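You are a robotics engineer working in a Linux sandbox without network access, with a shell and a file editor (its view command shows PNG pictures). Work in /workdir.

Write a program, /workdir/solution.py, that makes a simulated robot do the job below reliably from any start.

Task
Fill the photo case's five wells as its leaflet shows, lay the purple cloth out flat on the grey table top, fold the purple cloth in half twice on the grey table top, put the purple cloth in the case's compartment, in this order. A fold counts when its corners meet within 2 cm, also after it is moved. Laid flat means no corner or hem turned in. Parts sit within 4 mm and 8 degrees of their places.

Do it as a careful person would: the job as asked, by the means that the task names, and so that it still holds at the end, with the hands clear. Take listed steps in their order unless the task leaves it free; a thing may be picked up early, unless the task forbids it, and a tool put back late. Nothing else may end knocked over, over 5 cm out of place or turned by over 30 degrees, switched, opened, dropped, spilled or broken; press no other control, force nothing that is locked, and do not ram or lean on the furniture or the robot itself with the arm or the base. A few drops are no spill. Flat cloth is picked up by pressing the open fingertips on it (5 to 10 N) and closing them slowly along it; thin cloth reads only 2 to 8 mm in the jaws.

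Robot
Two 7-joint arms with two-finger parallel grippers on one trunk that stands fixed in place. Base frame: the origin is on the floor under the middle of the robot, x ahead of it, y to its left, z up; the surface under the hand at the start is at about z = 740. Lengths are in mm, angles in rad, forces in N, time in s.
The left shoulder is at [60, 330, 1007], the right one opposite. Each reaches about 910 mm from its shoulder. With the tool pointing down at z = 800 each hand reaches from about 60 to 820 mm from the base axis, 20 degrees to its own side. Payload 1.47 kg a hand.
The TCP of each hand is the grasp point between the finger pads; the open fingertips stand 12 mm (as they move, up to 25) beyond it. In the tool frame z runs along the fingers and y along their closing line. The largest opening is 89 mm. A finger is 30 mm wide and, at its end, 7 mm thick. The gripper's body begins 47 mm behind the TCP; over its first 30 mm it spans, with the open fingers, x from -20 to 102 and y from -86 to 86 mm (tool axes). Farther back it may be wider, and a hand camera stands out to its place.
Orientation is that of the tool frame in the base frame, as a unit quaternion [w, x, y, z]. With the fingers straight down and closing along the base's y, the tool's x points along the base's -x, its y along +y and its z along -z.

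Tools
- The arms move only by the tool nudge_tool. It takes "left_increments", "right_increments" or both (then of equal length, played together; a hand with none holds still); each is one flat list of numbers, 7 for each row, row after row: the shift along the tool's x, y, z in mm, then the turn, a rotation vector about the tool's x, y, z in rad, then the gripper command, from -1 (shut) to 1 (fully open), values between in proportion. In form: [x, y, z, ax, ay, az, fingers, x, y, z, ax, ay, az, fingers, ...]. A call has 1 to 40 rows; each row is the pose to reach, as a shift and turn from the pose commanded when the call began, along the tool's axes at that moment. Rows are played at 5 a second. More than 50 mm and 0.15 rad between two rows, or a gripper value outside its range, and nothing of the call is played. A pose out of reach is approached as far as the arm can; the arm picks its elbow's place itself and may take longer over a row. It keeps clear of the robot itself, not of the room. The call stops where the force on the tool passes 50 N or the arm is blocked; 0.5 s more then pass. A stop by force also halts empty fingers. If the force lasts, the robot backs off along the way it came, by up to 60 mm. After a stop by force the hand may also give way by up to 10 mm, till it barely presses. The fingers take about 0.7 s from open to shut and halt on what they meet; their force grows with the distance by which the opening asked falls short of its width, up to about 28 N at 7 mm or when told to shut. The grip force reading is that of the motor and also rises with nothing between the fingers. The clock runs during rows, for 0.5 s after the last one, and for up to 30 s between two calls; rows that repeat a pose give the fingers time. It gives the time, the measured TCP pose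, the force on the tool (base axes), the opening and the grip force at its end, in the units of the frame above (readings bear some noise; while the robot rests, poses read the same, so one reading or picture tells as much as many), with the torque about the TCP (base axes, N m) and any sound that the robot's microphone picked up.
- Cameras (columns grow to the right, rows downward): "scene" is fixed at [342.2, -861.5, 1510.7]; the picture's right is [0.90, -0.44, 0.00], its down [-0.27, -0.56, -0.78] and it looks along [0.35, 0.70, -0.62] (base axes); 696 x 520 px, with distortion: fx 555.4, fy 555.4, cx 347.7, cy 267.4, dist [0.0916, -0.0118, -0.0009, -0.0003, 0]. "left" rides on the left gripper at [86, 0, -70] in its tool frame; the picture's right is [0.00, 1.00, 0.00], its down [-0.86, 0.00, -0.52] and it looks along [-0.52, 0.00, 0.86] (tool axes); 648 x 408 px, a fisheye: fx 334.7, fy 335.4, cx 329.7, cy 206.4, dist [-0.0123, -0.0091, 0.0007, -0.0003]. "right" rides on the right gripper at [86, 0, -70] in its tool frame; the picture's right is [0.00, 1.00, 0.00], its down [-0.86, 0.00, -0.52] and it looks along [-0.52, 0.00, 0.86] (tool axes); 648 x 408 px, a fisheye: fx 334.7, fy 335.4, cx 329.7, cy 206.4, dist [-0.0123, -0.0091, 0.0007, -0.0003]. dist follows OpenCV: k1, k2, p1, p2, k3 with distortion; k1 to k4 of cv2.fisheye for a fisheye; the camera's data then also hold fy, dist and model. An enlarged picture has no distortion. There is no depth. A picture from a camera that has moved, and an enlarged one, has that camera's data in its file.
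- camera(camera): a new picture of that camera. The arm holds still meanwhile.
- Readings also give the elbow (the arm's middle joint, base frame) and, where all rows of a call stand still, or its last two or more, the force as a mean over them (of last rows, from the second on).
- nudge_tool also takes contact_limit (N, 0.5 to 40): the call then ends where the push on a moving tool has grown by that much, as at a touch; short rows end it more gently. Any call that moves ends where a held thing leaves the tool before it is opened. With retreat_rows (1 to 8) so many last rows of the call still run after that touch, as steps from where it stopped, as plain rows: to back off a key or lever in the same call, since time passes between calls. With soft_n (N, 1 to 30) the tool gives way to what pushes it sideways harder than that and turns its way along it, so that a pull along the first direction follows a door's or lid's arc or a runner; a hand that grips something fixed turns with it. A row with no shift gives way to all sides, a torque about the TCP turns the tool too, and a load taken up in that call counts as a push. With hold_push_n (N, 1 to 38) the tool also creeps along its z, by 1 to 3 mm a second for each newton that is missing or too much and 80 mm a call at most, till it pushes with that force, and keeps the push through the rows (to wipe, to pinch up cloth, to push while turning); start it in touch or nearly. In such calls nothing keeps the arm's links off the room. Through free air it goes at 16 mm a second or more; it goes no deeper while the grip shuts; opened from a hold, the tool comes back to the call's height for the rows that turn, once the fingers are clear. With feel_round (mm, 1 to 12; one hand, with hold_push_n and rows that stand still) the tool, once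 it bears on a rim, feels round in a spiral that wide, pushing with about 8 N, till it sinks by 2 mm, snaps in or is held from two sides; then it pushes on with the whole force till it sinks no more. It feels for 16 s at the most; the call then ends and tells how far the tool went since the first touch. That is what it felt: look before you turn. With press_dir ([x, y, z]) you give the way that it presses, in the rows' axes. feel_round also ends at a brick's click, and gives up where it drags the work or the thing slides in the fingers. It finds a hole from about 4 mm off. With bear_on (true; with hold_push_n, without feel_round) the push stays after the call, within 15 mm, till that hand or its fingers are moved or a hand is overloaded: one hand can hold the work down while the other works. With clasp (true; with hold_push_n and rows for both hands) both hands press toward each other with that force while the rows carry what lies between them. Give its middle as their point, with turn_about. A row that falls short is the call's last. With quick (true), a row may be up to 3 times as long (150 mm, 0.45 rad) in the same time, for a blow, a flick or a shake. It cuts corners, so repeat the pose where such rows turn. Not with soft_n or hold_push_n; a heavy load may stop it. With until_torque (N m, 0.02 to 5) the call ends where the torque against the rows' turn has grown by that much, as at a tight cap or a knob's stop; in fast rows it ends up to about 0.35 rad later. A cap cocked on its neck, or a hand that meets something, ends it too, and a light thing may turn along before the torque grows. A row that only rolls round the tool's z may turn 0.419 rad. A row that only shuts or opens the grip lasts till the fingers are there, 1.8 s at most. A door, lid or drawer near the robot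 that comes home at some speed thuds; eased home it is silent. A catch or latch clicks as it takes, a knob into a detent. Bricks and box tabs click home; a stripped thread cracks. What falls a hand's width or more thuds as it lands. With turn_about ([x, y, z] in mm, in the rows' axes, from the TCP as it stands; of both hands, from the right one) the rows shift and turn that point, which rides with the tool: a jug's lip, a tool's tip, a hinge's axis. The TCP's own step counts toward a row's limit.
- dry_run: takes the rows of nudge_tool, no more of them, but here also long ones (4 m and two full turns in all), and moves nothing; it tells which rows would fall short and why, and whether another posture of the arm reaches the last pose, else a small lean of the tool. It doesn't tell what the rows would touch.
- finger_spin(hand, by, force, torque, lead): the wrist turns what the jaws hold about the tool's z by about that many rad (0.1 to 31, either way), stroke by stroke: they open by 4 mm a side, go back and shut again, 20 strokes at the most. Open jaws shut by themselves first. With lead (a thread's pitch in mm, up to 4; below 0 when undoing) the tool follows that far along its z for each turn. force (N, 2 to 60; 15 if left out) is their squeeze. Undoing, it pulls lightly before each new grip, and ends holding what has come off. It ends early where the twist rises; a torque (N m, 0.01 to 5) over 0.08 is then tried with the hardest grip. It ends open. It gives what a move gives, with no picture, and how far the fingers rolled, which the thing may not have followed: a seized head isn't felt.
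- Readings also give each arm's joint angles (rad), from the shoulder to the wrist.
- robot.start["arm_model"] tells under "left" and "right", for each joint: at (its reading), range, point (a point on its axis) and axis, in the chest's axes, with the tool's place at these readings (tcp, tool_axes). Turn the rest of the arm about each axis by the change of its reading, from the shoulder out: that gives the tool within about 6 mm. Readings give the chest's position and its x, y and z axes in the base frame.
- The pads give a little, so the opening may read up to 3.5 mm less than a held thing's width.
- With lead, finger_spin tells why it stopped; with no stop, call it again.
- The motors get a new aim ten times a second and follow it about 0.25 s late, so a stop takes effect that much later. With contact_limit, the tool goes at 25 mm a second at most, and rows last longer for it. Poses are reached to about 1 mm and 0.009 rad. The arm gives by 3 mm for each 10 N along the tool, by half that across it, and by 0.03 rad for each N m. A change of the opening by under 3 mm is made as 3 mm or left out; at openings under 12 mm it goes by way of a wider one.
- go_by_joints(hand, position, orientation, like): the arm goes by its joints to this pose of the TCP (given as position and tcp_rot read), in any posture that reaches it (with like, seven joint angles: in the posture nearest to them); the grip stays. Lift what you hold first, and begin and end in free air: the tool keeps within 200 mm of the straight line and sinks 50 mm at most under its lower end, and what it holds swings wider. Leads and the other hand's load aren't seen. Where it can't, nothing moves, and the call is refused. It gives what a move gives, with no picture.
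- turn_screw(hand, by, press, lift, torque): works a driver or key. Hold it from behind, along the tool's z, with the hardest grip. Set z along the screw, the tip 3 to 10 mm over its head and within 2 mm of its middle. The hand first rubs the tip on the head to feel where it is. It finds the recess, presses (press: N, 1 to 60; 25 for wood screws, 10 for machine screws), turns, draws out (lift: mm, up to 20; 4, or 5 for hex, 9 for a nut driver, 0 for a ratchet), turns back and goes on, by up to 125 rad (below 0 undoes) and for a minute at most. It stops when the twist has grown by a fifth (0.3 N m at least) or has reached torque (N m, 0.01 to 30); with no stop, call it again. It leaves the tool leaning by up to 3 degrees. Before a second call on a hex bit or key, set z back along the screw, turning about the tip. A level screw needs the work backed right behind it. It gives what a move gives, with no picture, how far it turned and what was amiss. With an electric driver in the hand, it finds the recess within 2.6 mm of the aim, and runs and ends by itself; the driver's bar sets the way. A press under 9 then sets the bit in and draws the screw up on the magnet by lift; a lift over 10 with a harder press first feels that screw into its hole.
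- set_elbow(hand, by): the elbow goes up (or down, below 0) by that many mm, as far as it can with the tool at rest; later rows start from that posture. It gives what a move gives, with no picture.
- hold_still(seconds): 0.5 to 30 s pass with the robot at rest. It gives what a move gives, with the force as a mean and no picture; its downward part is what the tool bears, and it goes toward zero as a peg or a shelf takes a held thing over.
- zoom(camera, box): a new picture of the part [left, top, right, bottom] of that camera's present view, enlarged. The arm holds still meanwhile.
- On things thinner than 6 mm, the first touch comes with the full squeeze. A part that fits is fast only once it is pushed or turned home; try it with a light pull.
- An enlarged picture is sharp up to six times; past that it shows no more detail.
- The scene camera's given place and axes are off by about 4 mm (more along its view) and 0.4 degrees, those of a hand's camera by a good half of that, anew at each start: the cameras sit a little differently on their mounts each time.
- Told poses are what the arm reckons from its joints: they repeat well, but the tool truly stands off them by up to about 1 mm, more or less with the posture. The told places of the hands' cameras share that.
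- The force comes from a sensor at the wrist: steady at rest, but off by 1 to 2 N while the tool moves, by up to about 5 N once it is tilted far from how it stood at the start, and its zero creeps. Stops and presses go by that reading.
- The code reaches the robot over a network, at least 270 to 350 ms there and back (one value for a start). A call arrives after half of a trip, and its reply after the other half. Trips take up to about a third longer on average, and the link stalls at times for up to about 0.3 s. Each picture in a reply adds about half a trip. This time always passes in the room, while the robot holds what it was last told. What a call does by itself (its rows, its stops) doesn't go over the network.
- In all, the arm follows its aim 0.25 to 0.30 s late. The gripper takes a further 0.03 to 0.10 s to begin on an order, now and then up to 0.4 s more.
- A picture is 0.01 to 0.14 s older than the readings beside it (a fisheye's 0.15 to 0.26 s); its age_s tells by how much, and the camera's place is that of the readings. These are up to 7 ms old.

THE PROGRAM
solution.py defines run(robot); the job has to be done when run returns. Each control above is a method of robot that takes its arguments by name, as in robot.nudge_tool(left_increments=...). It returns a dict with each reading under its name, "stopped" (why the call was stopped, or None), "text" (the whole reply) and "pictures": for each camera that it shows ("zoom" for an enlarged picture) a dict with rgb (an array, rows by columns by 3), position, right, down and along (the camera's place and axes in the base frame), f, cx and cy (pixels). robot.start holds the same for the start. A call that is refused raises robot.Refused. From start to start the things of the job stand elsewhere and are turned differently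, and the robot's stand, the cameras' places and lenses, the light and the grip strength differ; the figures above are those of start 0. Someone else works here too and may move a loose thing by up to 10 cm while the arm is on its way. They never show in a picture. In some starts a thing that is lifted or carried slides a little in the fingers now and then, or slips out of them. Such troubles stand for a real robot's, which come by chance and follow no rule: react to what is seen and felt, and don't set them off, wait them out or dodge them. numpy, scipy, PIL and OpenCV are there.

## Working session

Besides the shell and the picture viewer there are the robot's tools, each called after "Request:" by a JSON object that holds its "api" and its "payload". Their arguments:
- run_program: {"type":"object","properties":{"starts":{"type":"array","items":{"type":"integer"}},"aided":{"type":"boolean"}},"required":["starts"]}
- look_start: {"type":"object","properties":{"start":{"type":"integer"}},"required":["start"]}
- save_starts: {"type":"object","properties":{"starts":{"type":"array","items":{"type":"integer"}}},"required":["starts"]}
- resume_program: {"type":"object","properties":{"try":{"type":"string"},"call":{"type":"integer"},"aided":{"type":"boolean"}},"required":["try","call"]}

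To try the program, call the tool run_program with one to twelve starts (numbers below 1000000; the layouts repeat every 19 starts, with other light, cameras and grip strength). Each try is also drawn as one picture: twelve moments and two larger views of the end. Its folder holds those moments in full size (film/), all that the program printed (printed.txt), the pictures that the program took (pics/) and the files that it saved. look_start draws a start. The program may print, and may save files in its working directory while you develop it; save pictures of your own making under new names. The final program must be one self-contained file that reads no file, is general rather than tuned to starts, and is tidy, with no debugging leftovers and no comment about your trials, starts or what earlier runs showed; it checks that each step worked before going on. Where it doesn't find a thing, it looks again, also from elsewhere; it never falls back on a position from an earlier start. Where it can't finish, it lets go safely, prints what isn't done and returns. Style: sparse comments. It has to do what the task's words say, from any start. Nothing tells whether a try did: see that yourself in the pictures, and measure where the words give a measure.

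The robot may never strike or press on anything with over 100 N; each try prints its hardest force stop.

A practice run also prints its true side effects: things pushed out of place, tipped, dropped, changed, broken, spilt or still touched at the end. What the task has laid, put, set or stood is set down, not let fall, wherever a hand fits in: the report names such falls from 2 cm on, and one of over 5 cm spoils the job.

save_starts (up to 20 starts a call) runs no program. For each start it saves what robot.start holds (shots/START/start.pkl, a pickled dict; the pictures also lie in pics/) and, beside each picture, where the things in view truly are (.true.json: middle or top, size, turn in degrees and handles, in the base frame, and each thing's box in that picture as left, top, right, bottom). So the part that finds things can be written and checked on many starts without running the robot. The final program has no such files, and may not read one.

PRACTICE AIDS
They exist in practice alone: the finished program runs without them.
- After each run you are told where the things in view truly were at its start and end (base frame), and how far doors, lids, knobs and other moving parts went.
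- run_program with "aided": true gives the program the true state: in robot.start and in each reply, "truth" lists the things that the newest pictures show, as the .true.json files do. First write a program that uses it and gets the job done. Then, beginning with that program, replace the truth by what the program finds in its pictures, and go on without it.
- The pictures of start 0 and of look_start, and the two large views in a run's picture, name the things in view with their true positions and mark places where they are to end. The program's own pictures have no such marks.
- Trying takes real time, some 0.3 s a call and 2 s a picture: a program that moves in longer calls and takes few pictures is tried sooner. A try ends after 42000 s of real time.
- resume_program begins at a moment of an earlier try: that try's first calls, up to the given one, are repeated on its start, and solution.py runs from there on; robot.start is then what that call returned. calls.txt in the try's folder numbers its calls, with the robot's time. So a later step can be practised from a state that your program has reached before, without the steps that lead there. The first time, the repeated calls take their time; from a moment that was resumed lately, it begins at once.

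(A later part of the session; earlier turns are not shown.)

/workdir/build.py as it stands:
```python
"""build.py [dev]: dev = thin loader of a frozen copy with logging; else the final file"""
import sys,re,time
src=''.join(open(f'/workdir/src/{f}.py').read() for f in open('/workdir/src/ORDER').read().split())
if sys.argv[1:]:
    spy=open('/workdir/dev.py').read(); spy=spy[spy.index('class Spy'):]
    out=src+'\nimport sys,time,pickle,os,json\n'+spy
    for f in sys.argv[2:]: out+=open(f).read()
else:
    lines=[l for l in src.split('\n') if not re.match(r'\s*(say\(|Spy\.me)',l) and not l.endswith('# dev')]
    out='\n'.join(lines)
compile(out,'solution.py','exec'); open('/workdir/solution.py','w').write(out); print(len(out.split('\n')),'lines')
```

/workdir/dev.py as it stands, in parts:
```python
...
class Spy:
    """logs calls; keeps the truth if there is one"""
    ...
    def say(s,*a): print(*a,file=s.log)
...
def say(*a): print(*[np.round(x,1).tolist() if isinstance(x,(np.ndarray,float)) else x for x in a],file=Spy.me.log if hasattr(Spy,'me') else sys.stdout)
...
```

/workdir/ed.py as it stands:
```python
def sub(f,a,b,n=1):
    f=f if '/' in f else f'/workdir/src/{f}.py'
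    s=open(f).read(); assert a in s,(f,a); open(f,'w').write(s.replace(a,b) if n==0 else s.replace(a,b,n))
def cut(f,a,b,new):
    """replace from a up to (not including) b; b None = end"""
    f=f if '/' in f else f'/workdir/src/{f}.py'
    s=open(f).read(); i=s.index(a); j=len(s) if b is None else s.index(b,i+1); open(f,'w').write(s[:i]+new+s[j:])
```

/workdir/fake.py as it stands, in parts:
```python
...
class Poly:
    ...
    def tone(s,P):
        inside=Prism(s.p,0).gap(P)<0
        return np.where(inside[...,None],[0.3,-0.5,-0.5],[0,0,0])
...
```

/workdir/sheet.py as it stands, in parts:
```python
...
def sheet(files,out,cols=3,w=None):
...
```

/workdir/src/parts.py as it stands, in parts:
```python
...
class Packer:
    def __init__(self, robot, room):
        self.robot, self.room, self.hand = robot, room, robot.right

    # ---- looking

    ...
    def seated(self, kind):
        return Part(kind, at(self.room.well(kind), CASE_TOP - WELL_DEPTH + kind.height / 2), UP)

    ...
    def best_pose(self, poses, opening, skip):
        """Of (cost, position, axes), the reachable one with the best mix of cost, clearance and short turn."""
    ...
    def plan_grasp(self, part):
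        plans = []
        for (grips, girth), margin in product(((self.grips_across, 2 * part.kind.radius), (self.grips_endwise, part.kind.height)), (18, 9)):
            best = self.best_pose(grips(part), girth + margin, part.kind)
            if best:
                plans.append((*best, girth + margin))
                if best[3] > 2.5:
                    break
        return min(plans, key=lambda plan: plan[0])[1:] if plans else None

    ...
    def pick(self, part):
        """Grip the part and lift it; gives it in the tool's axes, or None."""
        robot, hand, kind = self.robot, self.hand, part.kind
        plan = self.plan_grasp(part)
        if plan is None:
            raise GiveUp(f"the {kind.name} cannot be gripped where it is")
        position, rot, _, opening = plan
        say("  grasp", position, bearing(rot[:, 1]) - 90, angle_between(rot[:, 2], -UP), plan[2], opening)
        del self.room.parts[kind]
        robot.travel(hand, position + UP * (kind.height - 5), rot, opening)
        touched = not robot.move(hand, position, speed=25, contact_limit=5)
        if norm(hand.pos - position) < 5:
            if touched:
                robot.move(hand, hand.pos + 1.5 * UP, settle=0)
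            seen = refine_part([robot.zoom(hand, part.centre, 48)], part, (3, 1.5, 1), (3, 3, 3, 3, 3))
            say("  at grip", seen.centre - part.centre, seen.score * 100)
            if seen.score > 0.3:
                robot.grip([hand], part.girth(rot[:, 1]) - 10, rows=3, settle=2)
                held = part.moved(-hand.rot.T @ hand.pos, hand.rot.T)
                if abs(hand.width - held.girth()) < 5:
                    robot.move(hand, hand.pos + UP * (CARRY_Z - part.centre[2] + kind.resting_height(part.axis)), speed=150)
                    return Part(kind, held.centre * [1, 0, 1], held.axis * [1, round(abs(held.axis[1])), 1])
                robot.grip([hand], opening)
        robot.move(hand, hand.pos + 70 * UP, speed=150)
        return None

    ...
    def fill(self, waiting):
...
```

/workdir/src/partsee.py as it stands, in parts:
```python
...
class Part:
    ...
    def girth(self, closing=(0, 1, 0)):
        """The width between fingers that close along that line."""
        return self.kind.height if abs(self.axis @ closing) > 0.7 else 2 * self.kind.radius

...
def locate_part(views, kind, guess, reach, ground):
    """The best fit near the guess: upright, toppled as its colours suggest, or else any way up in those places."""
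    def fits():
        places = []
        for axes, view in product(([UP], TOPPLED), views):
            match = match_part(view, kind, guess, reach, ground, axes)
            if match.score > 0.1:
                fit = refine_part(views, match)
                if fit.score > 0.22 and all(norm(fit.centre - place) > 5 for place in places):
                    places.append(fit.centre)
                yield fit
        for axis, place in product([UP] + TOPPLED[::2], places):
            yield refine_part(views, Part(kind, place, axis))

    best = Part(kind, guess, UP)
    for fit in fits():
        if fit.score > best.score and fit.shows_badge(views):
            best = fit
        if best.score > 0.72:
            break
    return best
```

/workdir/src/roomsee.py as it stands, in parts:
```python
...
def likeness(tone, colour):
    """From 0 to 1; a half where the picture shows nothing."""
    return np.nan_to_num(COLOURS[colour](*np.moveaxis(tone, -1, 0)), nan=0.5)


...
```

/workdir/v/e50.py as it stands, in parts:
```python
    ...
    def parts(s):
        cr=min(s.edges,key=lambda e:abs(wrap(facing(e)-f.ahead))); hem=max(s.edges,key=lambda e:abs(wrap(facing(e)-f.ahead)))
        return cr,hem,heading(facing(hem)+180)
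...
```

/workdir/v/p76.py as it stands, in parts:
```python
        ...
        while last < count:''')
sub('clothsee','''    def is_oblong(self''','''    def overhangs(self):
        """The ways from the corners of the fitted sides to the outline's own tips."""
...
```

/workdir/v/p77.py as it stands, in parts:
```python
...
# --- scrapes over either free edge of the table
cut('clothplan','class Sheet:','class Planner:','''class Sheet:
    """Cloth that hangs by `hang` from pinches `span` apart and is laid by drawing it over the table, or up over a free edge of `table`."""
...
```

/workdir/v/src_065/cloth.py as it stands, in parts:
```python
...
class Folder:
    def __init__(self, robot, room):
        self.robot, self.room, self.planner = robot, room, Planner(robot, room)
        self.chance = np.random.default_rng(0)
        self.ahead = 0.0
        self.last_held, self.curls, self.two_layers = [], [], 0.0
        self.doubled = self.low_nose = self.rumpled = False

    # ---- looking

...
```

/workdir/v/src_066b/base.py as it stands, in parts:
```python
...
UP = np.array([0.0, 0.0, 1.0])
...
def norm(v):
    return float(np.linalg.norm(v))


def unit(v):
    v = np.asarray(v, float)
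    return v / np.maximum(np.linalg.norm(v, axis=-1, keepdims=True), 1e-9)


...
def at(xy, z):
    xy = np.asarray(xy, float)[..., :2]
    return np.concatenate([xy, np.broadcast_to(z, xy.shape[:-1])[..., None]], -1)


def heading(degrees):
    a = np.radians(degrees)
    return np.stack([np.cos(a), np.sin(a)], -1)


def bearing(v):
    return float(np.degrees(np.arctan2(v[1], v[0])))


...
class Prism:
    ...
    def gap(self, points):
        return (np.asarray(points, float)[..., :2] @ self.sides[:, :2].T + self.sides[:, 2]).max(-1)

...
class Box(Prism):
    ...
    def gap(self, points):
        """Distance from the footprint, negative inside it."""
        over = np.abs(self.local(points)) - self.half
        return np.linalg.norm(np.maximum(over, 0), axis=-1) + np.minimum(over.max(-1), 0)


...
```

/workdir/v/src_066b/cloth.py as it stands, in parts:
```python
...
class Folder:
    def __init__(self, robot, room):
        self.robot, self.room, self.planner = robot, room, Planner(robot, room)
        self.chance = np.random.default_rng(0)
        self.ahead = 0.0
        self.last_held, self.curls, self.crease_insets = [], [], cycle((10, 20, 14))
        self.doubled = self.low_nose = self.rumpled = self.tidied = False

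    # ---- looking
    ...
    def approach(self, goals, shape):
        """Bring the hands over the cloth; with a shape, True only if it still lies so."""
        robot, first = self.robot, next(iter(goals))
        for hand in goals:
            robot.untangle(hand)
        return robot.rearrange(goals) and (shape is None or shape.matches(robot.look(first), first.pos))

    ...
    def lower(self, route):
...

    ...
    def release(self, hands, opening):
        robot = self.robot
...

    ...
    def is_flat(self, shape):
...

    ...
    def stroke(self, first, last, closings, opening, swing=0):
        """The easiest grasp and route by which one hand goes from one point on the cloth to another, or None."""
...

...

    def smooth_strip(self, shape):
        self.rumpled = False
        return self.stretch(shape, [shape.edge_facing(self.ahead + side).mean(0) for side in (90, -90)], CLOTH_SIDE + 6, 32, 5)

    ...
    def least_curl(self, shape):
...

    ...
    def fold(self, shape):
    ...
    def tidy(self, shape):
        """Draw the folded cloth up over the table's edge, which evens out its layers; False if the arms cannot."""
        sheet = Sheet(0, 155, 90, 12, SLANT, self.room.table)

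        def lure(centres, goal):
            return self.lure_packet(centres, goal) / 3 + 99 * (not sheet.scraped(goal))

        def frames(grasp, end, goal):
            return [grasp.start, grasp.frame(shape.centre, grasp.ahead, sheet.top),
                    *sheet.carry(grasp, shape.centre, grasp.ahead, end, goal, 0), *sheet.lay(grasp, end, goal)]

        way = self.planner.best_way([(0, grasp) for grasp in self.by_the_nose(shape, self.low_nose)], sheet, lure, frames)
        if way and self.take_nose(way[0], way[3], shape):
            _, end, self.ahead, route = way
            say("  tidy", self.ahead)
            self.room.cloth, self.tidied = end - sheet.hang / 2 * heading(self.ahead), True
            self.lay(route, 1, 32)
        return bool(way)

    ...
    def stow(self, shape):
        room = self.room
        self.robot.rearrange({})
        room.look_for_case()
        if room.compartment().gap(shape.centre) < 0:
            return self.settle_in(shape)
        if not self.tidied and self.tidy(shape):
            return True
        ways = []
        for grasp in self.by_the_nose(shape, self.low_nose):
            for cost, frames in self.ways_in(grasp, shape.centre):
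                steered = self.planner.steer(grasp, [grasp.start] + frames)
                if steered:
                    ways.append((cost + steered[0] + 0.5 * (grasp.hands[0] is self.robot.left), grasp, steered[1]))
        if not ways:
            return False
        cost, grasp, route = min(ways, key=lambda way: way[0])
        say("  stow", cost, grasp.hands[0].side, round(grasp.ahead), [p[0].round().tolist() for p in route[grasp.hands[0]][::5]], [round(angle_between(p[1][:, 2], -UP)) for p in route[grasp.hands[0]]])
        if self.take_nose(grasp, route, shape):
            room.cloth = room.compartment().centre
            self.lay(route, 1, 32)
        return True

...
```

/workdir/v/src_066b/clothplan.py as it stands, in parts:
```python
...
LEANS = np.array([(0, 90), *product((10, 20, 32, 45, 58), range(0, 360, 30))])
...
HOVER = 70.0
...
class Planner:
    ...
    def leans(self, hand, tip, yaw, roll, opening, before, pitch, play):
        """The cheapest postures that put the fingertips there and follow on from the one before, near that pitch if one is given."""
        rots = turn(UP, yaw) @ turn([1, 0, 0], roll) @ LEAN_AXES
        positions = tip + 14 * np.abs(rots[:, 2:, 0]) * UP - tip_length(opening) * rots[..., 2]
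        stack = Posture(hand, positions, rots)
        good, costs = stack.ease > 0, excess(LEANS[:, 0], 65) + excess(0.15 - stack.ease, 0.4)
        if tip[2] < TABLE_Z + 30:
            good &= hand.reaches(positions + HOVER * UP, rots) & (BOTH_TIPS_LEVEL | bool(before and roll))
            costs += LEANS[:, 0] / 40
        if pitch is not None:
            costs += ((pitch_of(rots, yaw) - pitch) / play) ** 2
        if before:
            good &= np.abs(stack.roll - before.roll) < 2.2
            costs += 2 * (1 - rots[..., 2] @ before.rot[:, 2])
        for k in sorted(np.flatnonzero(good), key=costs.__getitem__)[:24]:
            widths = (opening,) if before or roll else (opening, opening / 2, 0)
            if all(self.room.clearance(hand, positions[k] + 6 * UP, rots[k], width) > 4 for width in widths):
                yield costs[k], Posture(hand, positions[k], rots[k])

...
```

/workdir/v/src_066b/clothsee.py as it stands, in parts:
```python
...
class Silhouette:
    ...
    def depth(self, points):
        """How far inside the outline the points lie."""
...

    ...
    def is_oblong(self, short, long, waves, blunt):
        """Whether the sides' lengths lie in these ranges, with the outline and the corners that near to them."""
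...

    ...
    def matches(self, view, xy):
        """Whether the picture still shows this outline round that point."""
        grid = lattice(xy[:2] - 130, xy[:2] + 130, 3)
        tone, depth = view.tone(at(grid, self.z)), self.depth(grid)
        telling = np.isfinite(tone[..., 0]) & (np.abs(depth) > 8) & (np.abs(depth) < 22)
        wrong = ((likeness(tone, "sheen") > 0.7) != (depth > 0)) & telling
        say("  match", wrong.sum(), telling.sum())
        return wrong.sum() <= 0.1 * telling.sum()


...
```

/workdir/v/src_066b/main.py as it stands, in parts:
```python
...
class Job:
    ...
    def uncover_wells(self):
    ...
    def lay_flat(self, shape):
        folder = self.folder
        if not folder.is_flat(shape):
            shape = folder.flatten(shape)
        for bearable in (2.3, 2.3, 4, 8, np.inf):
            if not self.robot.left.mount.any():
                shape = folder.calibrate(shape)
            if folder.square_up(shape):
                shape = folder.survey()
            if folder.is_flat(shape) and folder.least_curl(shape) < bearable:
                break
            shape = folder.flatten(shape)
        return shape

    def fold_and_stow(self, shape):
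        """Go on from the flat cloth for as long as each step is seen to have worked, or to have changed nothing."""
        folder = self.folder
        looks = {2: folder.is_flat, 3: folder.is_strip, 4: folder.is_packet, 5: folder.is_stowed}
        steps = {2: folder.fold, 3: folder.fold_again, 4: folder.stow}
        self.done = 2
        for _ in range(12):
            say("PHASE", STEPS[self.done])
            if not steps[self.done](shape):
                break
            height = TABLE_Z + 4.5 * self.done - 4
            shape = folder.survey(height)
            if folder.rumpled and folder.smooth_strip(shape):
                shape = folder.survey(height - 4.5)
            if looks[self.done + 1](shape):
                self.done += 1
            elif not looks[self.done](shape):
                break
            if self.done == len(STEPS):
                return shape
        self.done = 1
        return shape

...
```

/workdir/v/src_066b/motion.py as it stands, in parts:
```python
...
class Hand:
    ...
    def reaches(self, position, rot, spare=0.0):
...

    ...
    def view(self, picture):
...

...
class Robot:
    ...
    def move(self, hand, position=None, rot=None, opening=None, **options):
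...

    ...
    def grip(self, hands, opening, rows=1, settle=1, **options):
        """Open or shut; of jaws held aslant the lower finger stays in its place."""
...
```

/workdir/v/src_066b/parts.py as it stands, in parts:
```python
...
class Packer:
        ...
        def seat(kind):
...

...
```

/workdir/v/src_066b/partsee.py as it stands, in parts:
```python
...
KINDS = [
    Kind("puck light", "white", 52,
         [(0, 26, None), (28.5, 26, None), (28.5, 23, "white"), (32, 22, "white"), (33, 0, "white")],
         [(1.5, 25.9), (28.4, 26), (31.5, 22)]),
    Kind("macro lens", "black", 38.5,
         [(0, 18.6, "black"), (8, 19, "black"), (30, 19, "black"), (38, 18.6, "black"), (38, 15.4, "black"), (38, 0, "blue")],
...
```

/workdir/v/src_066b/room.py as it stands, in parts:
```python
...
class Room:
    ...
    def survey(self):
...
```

```bash
cd /workdir; grep -h "066_17[67]" v/i1.txt | cut -c1-100; cat > v/p81.py <<'E'
from ed import *
sub('partsee','if fit.score > best.score and fit.shows_badge','if fit.score > best.score + 0.06 * (best.tilt < 12 < fit.tilt) and fit.shows_badge')
E
./py v/p81.py; cat v/slips.py | head -30; ./py v/slips.py | tail -30; ls v/x_*
```

```text
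T lens 066_176 83 old 96 55 new 90 78 z 760 err 2 90 black:87/1033 red:98/46 blue:0/0
T lens 066_176 127 old 89 79 new 90 81 z 760 err 2 90 black:84/1041 red:98/46 blue:0/0
T lens 066_176 141 old 88 78 new 88 80 z 759 err 0 90 black:91/1060 red:91/44 blue:0/0
T lens 066_176 181 old 102 45 new 90 77 z 760 err 1 90 black:80/1039 red:98/46 blue:0/0
T lens 066_177 59 old 113 60 new 62 76 z 777 err 1 63 black:100/803 red:99/33 blue:27/375
F lens 066_177 78 old 4 48 new 178 68 z 758 err 77 175 black:99/1022 red:63/12 blue:0/0
F lens 066_177 96 old 3 55 new 178 66 z 758 err 77 175 black:79/1002 red:34/11 blue:0/0
import glob,re,sys
for d in sorted(glob.glob('runs/0[1-9]*')):
    try: T=open(d+'/log.txt').read().split('\n')
    except: continue
    if not any('  grasp' in l for l in T): continue
    out=[];name=''
    for i,l in enumerate(T):
        if l.startswith('PHASE lay'): break
        if l.startswith('  inspect'): name=l.split()[1]
        if l.startswith('  grasp'): p=l.split(']')[1].split(); out.append(f'{name[:4]}{float(p[1]):.0f}')
        if 'left the tool' in l and out: out[-1]+='!OUT'
        if l.startswith('  held') and out:
            v=eval(l[7:l.index(']')+1]); a=float(l.split(']')[1].split()[0])
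            if max(map(abs,v))>3 or a>5: out[-1]+=f'!slid{max(map(abs,v)):.0f}/{a:.0f}'
        if l.startswith('  stand') and out: out[-1]+='^'
    if int(d[5:8])>=41: print(d[5:],' '.join(out), [l for l in T if l.startswith('STOPPED') and 'CAP' not in l and 'cloth' not in l])
047_start75 puck0 macr0 ball0 putt0 lens0 []
047_start77 puck0 macr0 ball0!slid5/0 putt0 lens0 []
047_start80 puck0 macr15 ball0 putt0 lens22 lens33^ lens0 []
047_start81 puck0 macr15 ball0 putt0 lens0!slid4/4 []
047_start83 puck0 macr15 ball0 putt0 lens0!slid22/4 lens0 []
047_start85 puck0 macr0 ball0 putt0 lens22 lens22 lens22 lens22^ lens0 []
053_start100 puck0!OUT puck0 macr15 macr0 ball0 putt0 lens0 []
053_start102 puck0 macr15!slid3/5 ball0 putt0 lens0!slid3/4 []
053_start86 puck0 macr0!slid1/6 ball0 putt0 lens0 []
053_start87 puck0 macr0 ball0 putt0 lens11^!slid3/5 lens22^ lens0 []
053_start88 puck0 macr0 ball0^ ball33^ ball0 putt0 lens0!slid5/5 []
053_start89 puck0 macr15 ball0 putt0 lens11^ lens0 []
053_start90 puck0!OUT puck0 macr15 ball0 putt0 lens0!slid3/2 []
053_start91 puck0 macr15 ball0 putt0 lens0!slid12/10!slid8/8 ['STOPPED the case was not found']
053_start92 puck0 macr0 ball0 putt0 putt0 lens0 []
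053_start93 puck0 macr0 ball0 putt22^ putt0 lens0!slid6/7 ['STOPPED the case was not found']
053_start95 puck0 macr0!slid2/5 ball0 putt0 lens0!slid3/1 []
053_start98 puck0 macr15 ball15 putt22^ putt0 lens0 []
066_start176 puck0 macr15!OUT macr0 macr0 macr0 ['STOPPED the macro lens was not found']
066_start177 puck0 macr0!OUT macr11^ macr0 ball0 putt0 lens0!slid14/1!slid13/1 ['STOPPED the macro lens was not found']
066_start178 puck0 macr15 ball0 putt0 lens0 []
066_start179 puck0 macr0 ball11^ ball0 putt0 lens22^!slid3/7 lens0 []
066_start180 puck0 macr0 ball0 putt0 lens22 lens22 lens22 lens22^ lens0 []
066_start181 puck0 macr0!OUT macr0 ball0 putt0 lens0 []
066_start182 puck0 macr0 ball0 putt0 lens22^ lens0!slid5/5 []
066_start183 puck0 macr0!slid2/6 ball0^ ball33^!slid7/11 ball33^ ball0 putt0 lens0 []
066_start184 puck0 macr15 ball0 putt0 lens11^ lens0 []
066_start185 puck0!OUT puck0!slid6/0 macr15 ball0 putt15 lens0!slid4/5 []
066_start186 puck0 macr15 ball0 putt0 lens0 []
066_start187 puck0 macr0!slid1/6 ball0 putt0 lens0 []
v/x_63.py
v/x_64.py
v/x_65.py
v/x_66.py
v/x_bite.py
v/x_cloth.py
v/x_flip.py
v/x_loop.py
v/x_ta.py
```

```bash
cd /workdir; grep -n "inspect lens\|grasp\|at grip" runs/066_start180/log.txt | tail -22; n=$(grep -n "inspect lens" runs/066_start180/log.txt | head -1 | cut -d: -f1); sed -n "$n,$((n+14))p" runs/066_start180/log.txt | cut -c1-260
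```

```text
30:  grasp [522.5, -525.2, 788.0] -165.0 0.0 20.6 70.0
34:  at grip [0.4, 0.2, 0.0] 89.6
68:  grasp [278.7, -502.3, 790.8] -135.0 0.0 11.5 56.5
72:  at grip [0.3, 0.6, -0.2] 82.3
107:  grasp [336.5, -525.6, 790.6] -165.0 0.0 15.2 47.0
111:  at grip [-0.1, 0.1, 0.0] 86.3
136:  grasp [448.4, -525.1, 789.8] -180.0 0.0 18.4 51.7
140:  at grip [0.5, 0.1, 1.2] 84.9
165:  inspect lens spray [350.4, -457.2, 750.9] 88.1 82.2 [352.0, -456.0, 751.0]
166:  grasp [349.3, -458.3, 771.4] -133.7 22.0 -0.9 31.0
178:  inspect lens spray [351.0, -456.9, 750.9] 86.6 86.1 [352.0, -456.0, 751.0]
179:  grasp [349.9, -458.1, 771.1] -134.4 22.0 -1.1 31.0
190:  inspect lens spray [350.8, -456.7, 750.4] 86.9 76.4 [352.0, -456.0, 751.0]
191:  grasp [349.7, -457.9, 770.7] -134.2 22.0 -1.4 31.0
203:  inspect lens spray [350.8, -456.6, 750.6] 86.6 86.3 [352.0, -456.0, 751.0]
204:  grasp [349.7, -457.8, 770.8] -134.4 22.0 -1.5 31.0
208:  at grip [-0.1, -0.1, 0.3] 82.6
225:  inspect lens spray [520.9, -83.5, 769.9] 0.3 89.0 [522.0, -83.0, 771.0]
226:  grasp [520.8, -83.5, 781.4] -225.0 0.0 29.2 40.0
230:  at grip [0.7, -0.2, 1.2] 84.9
  inspect lens spray [350.4, -457.2, 750.9] 88.1 82.2 [352.0, -456.0, 751.0]
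  grasp [349.3, -458.3, 771.4] -133.7 22.0 -0.9 31.0
[115] {right: 16} real=3.9/243 t=209.9 R[349.3,-458.0,829.1] F[0.1,-0.6,-0.3] w30.4 q[-1.6,-0.8,1.5,2.6,0.6,1.0,-1.5]
[116] {right: 13, contact_limit: 5} real=3.0/246 t=213.2 R[349.5,-459.6,781.6] F[-0.1,-0.3,-0.4] w30.4 q[-1.8,-0.8,1.7,2.6,0.7,0.8,-1.5] !! ["stopped in row 12 (right hand): the force on the tool changed by as much as was asked; the commanded pose now lies on 
[117] {right: 4} real=1.4/247 t=214.8 R[348.7,-458.4,851.8] F[0.0,-0.3,-0.4] w30.4 q[-1.6,-0.8,1.4,2.6,0.5,1.0,-1.5]
[118] {right: 10} real=2.4/250 t=217.7 R[415.0,-356.8,1127.6] F[-0.4,-0.4,-0.3] w88.4 q[-1.4,-1.0,0.7,2.1,0.8,1.7,-0.8]
[119] set_elbow {hand: right, by: 81.2325788689455} real=1.8/251 t=219.6 R[415.1,-357.3,1127.2] F[-0.3,-0.6,-0.5] w88.4 q[-0.5,-0.6,0.3,2.2,0.2,1.3,-0.3]
[120] camera {camera: right} real=1.2/253
  spotted lens spray [([351.0, -456.0], 55)]
[121] {right: 8} real=2.1/255 t=222.7 R[340.7,-451.7,866.0] F[0.0,-0.5,0.1] w88.4 q[-0.6,-0.4,0.2,2.8,0.1,0.8,-0.2]
[122] zoom {camera: right, box: [218.0, 47.0, 444.0, 271.0]} real=1.1/256
[123] {right: 12} real=2.7/259 t=226.5 R[351.3,-444.3,867.1] F[0.1,-0.8,0.1] w88.4 q[-0.8,-0.4,0.5,2.7,0.3,0.8,1.0]
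[124] zoom {camera: right, box: [218.0, 47.0, 443.0, 269.0]} real=1.1/260
  inspect lens spray [351.0, -456.9, 750.9] 86.6 86.1 [352.0, -456.0, 751.0]
  grasp [349.9, -458.1, 771.1] -134.4 22.0 -1.1 31.0
```

```bash
cd /workdir; for d in runs/06[56]*; do echo -n "${d:5} "; awk '/REP seen/{match($0,/max [0-9]+/); m=substr($0,RSTART+4,RLENGTH-4); w=1} /oblong/&&w{gsub(/[][,]/,""); printf "{%s: %.0f %.0f %.0f %.0f w%.0f o%.0f b%.0f} ",m,$2,$3,$4,$5,$6,$7,$8; w=0} /  tidy/{printf "TIDY "} /  stow/{printf "STOW "}' $d/log.txt; echo; done
```

```text
065_start163 
065_start164 {21: 165 167 174 175 w2 o3 b-6} STOW {9: 166 170 172 174 w2 o2 b-3} 
065_start165 
065_start166 {28: 163 169 180 184 w3 o3 b-17} 
065_start167 {18: 168 169 175 180 w2 o3 b-8} STOW {13: 166 171 178 179 w2 o2 b-8} 
065_start168 {15: 170 172 173 185 w2 o3 b-6} 
065_start169 {55: 164 170 172 177 w4 o4 b-4} STOW {18: 164 170 177 180 w3 o4 b-6} 
065_start170 {20: 167 168 170 173 w3 o4 b-3} STOW {8: 168 173 173 174 w2 o2 b-2} 
065_start171 {28: 166 167 168 172 w3 o4 b-7} STOW {21: 168 170 172 174 w3 o4 b-4} 
065_start172 {10: 167 170 171 174 w2 o3 b-4} STOW {8: 167 172 174 176 w2 o2 b-4} 
065_start173 {30: 166 171 172 174 w3 o5 b-2} STOW {9: 171 173 173 174 w2 o2 b-4} 
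065_start175 {23: 166 169 169 184 w3 o3 b-6} STOW {19: 169 171 173 186 w2 o2 b-5} 
066_start176 
066_start177 {17: 166 170 172 172 w3 o4 b-5} {17: 164 167 169 170 w3 o4 b-5} TIDY {6: 165 167 168 168 w2 o3 b-2} STOW {6: 169 170 170 171 w2 o2 b-4} 
066_start178 {17: 171 173 174 177 w2 o3 b-4} TIDY {7: 170 170 170 175 w2 o3 b-4} STOW {5: 170 171 172 174 w1 o1 b-5} 
066_start179 {16: 168 173 175 176 w2 o4 b-2} TIDY {12: 167 172 172 175 w2 o3 b-2} STOW {10: 167 172 173 173 w2 o3 b-3} 
066_start180 {20: 168 172 172 173 w2 o4 b-3} {20: 166 169 170 171 w2 o4 b-2} TIDY {7: 168 170 171 172 w2 o2 b-4} STOW {7: 170 170 171 172 w2 o2 b-3} 
066_start181 {19: 167 172 173 174 w3 o5 b-6} TIDY {9: 166 169 170 173 w2 o3 b-3} STOW {9: 166 169 170 172 w2 o3 b-3} STOW {17: 168 171 171 171 w2 o3 b-3} 
066_start182 {29: 171 171 172 177 w2 o3 b-4} TIDY {11: 169 170 170 175 w2 o2 b-6} STOW {11: 170 170 171 175 w2 o2 b-7} 
066_start183 {21: 164 169 170 171 w3 o6 b-4} TIDY {8: 166 169 169 170 w2 o3 b-4} STOW {8: 168 172 172 173 w2 o3 b-4} 
066_start184 {22: 164 170 173 176 w3 o5 b-7} TIDY {10: 165 168 170 170 w2 o2 b-4} STOW {10: 168 172 173 173 w2 o2 b-3} 
066_start185 {14: 167 170 170 174 w2 o3 b-4} TIDY {9: 166 167 168 171 w2 o2 b-3} STOW {11: 168 172 172 174 w2 o2 b-4} 
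066_start186 {48: 168 168 175 178 w4 o4 b-6} {48: 165 167 173 175 w4 o4 b-6} TIDY {9: 168 169 170 171 w2 o3 b-3} STOW {7: 168 170 170 172 w2 o3 b-4} 
066_start187 {31: 168 172 175 178 w2 o3 b-6} TIDY {31: 167 169 169 172 w2 o2 b-3} STOW {29: 169 171 172 174 w2 o2 b-4} 
```

```bash
cd /workdir; cat > v/p82.py <<'E'
from ed import *
sub('parts','''robot, room, robot.right
''','''robot, room, robot.right
        self.blocked = []
''')
sub('parts','''            best = self.best_pose(grips(part), girth + margin, part.kind)
''','''            poses = [(cost + 20 * sum(norm(position - place) < 8 and norm(rot - axes) < 0.1 for place, axes in self.blocked), position, rot)
                     for cost, position, rot in grips(part)]
            best = self.best_pose(poses, girth + margin, part.kind)
''')
sub('parts','''        robot.move(hand, hand.pos + 70 * UP, speed=150)
        return None''','''        self.blocked.append((position, rot))
        robot.move(hand, hand.pos + 70 * UP, speed=150)
        return None''')
sub('clothplan','''            costs += LEANS[:, 0] / 40
''','''            if roll and not before:
                good &= hand.reaches(positions - (HOVER + 15) * rots[..., 2], rots)
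            costs += LEANS[:, 0] / 40
''')
sub('clothsee','''        tone, depth = view.tone(at(grid, self.z)), self.depth(grid)
        telling = np.isfinite(tone[..., 0]) & (np.abs(depth) > 8) & (np.abs(depth) < 22)
        wrong = ((likeness(tone, "sheen") > 0.7) != (depth > 0)) & telling
''','''        tones, depth = np.array([view.tone(at(grid, self.z + rise)) for rise in (0, 12)]), self.depth(grid)
        telling = np.isfinite(tones[..., 0]).all(0) & (np.abs(depth) > 8) & (np.abs(depth) < 22)
        wrong = ((likeness(tones, "sheen") > 0.7) != (depth > 0)).all(0) & telling
''')
sub('cloth','''        self.doubled = self.low_nose = self.rumpled = self.tidied = False
''','''        self.doubled = self.low_nose = self.rumpled = False
        self.tidyings = 0
''')
sub('cloth','self.rumpled = self.tidied = False','self.rumpled, self.tidyings = False, 0')
sub('cloth','self.room.cloth, self.tidied = end - sheet.hang / 2 * heading(self.ahead), True','self.room.cloth, self.tidyings = end - sheet.hang / 2 * heading(self.ahead), self.tidyings + 1')
sub('cloth','''        if not self.tidied and self.tidy(shape):''','''        if self.tidyings < (1 if shape.is_oblong((160, 180), (160, 180), 6, 10) else 3) and self.tidy(shape):''')
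sub('main','for _ in range(12):','for _ in range(16):')
sub('cloth','''    def smooth_strip(''','''    def press_corners(self, shape):
        """Flatten the corners whose tips are on the table; an arched one would turn under in the fold."""
        for corner, height in self.curls:
            inward = unit(shape.centre - corner)
            way = height < 6 and self.stroke(corner + 2 * inward, corner + 18 * inward, bearing(inward) + np.array([0, 45, 90, 135]), 10)
            if way:
                (hand, (first, last)), = way[1].items()
                if self.approach({hand: (first[0] + HOVER * UP, first[1], 10)}, None):
                    self.lower({hand: [last]})
                    say("  IRON", corner, height, hand.pos[2] - last[0][2], hand.force)
                    self.release([hand], 10)

    def smooth_strip(''')
sub('main','''            if folder.is_flat(shape) and folder.least_curl(shape) < bearable:
                break
''','''            if folder.is_flat(shape) and folder.least_curl(shape) < bearable:
                folder.press_corners(shape)
                shape = folder.survey()
                if folder.is_flat(shape):
                    break
''')
E
./py v/p82.py; cat > v/x_drop.py <<'E'

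Spy.cap=24*60
_ins0=Packer.insert
def _ins(self,held):
    rng=self.__dict__.setdefault('rng',np.random.default_rng(Spy.me.no)); seen=self.__dict__.setdefault('seen',set())
    if held.kind in seen or (rng.random()<0.35 and held.kind is not KINDS[1]): seen.add(held.kind); return _ins0(self,held)
    seen.add(held.kind); hand=self.hand; seat=self.seated(held.kind).foot
    way=unit((hand.pos-seat)[:2]); case=self.room.case
    if rng.random()<0.5: xy=seat[:2]+rng.uniform(8,22)*heading(rng.uniform(0,360))
    else:
        t=np.arange(0,400.); t=t[np.argmax(case.gap(seat[:2]+t[:,None]*way)>0)]; xy=seat[:2]+(t+rng.uniform(0,14))*way
    self.robot.move(hand,at(xy,hand.pos[2]),speed=200); self.robot.grip([hand],held.girth()+14); self.robot.grip([hand],held.girth()-10,settle=3)
    say('DROP',held.kind.name,xy,case.gap(xy)); self.room.parts[held.kind]=self.seated(held.kind); return False
Packer.insert=_ins
def _work(self):
    self.room.survey(); self.uncover_wells(); self.packer.fill(KINDS); say('SUCCESS')
Job.work=_work
E
python3 build.py dev v/x_drop.py; R=1 timeout 300 python3 fake.py 3 2>&1 | tail -5; cp -r src v/src_067
```

```text
2438 lines
  oblong [164.0, 164.0, 166.0, 166.0] 1.0 1.0 1.0
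  way 0.7 [('l', [485.0, 192.0], -180)] -90 -> [485.0, 195.0] 270 [[0, 0, 0, 0, 0, 0, 0]]
  oblong [164.0, 164.0, 166.0, 166.0] 1.0 1.0 1.0
  way 0.5 [('l', [485.0, 203.0], -180)] -90 -> [485.0, 195.0] 270 [[0, 0, 0, 0, 0, 0, 0]]
  53.7s
```

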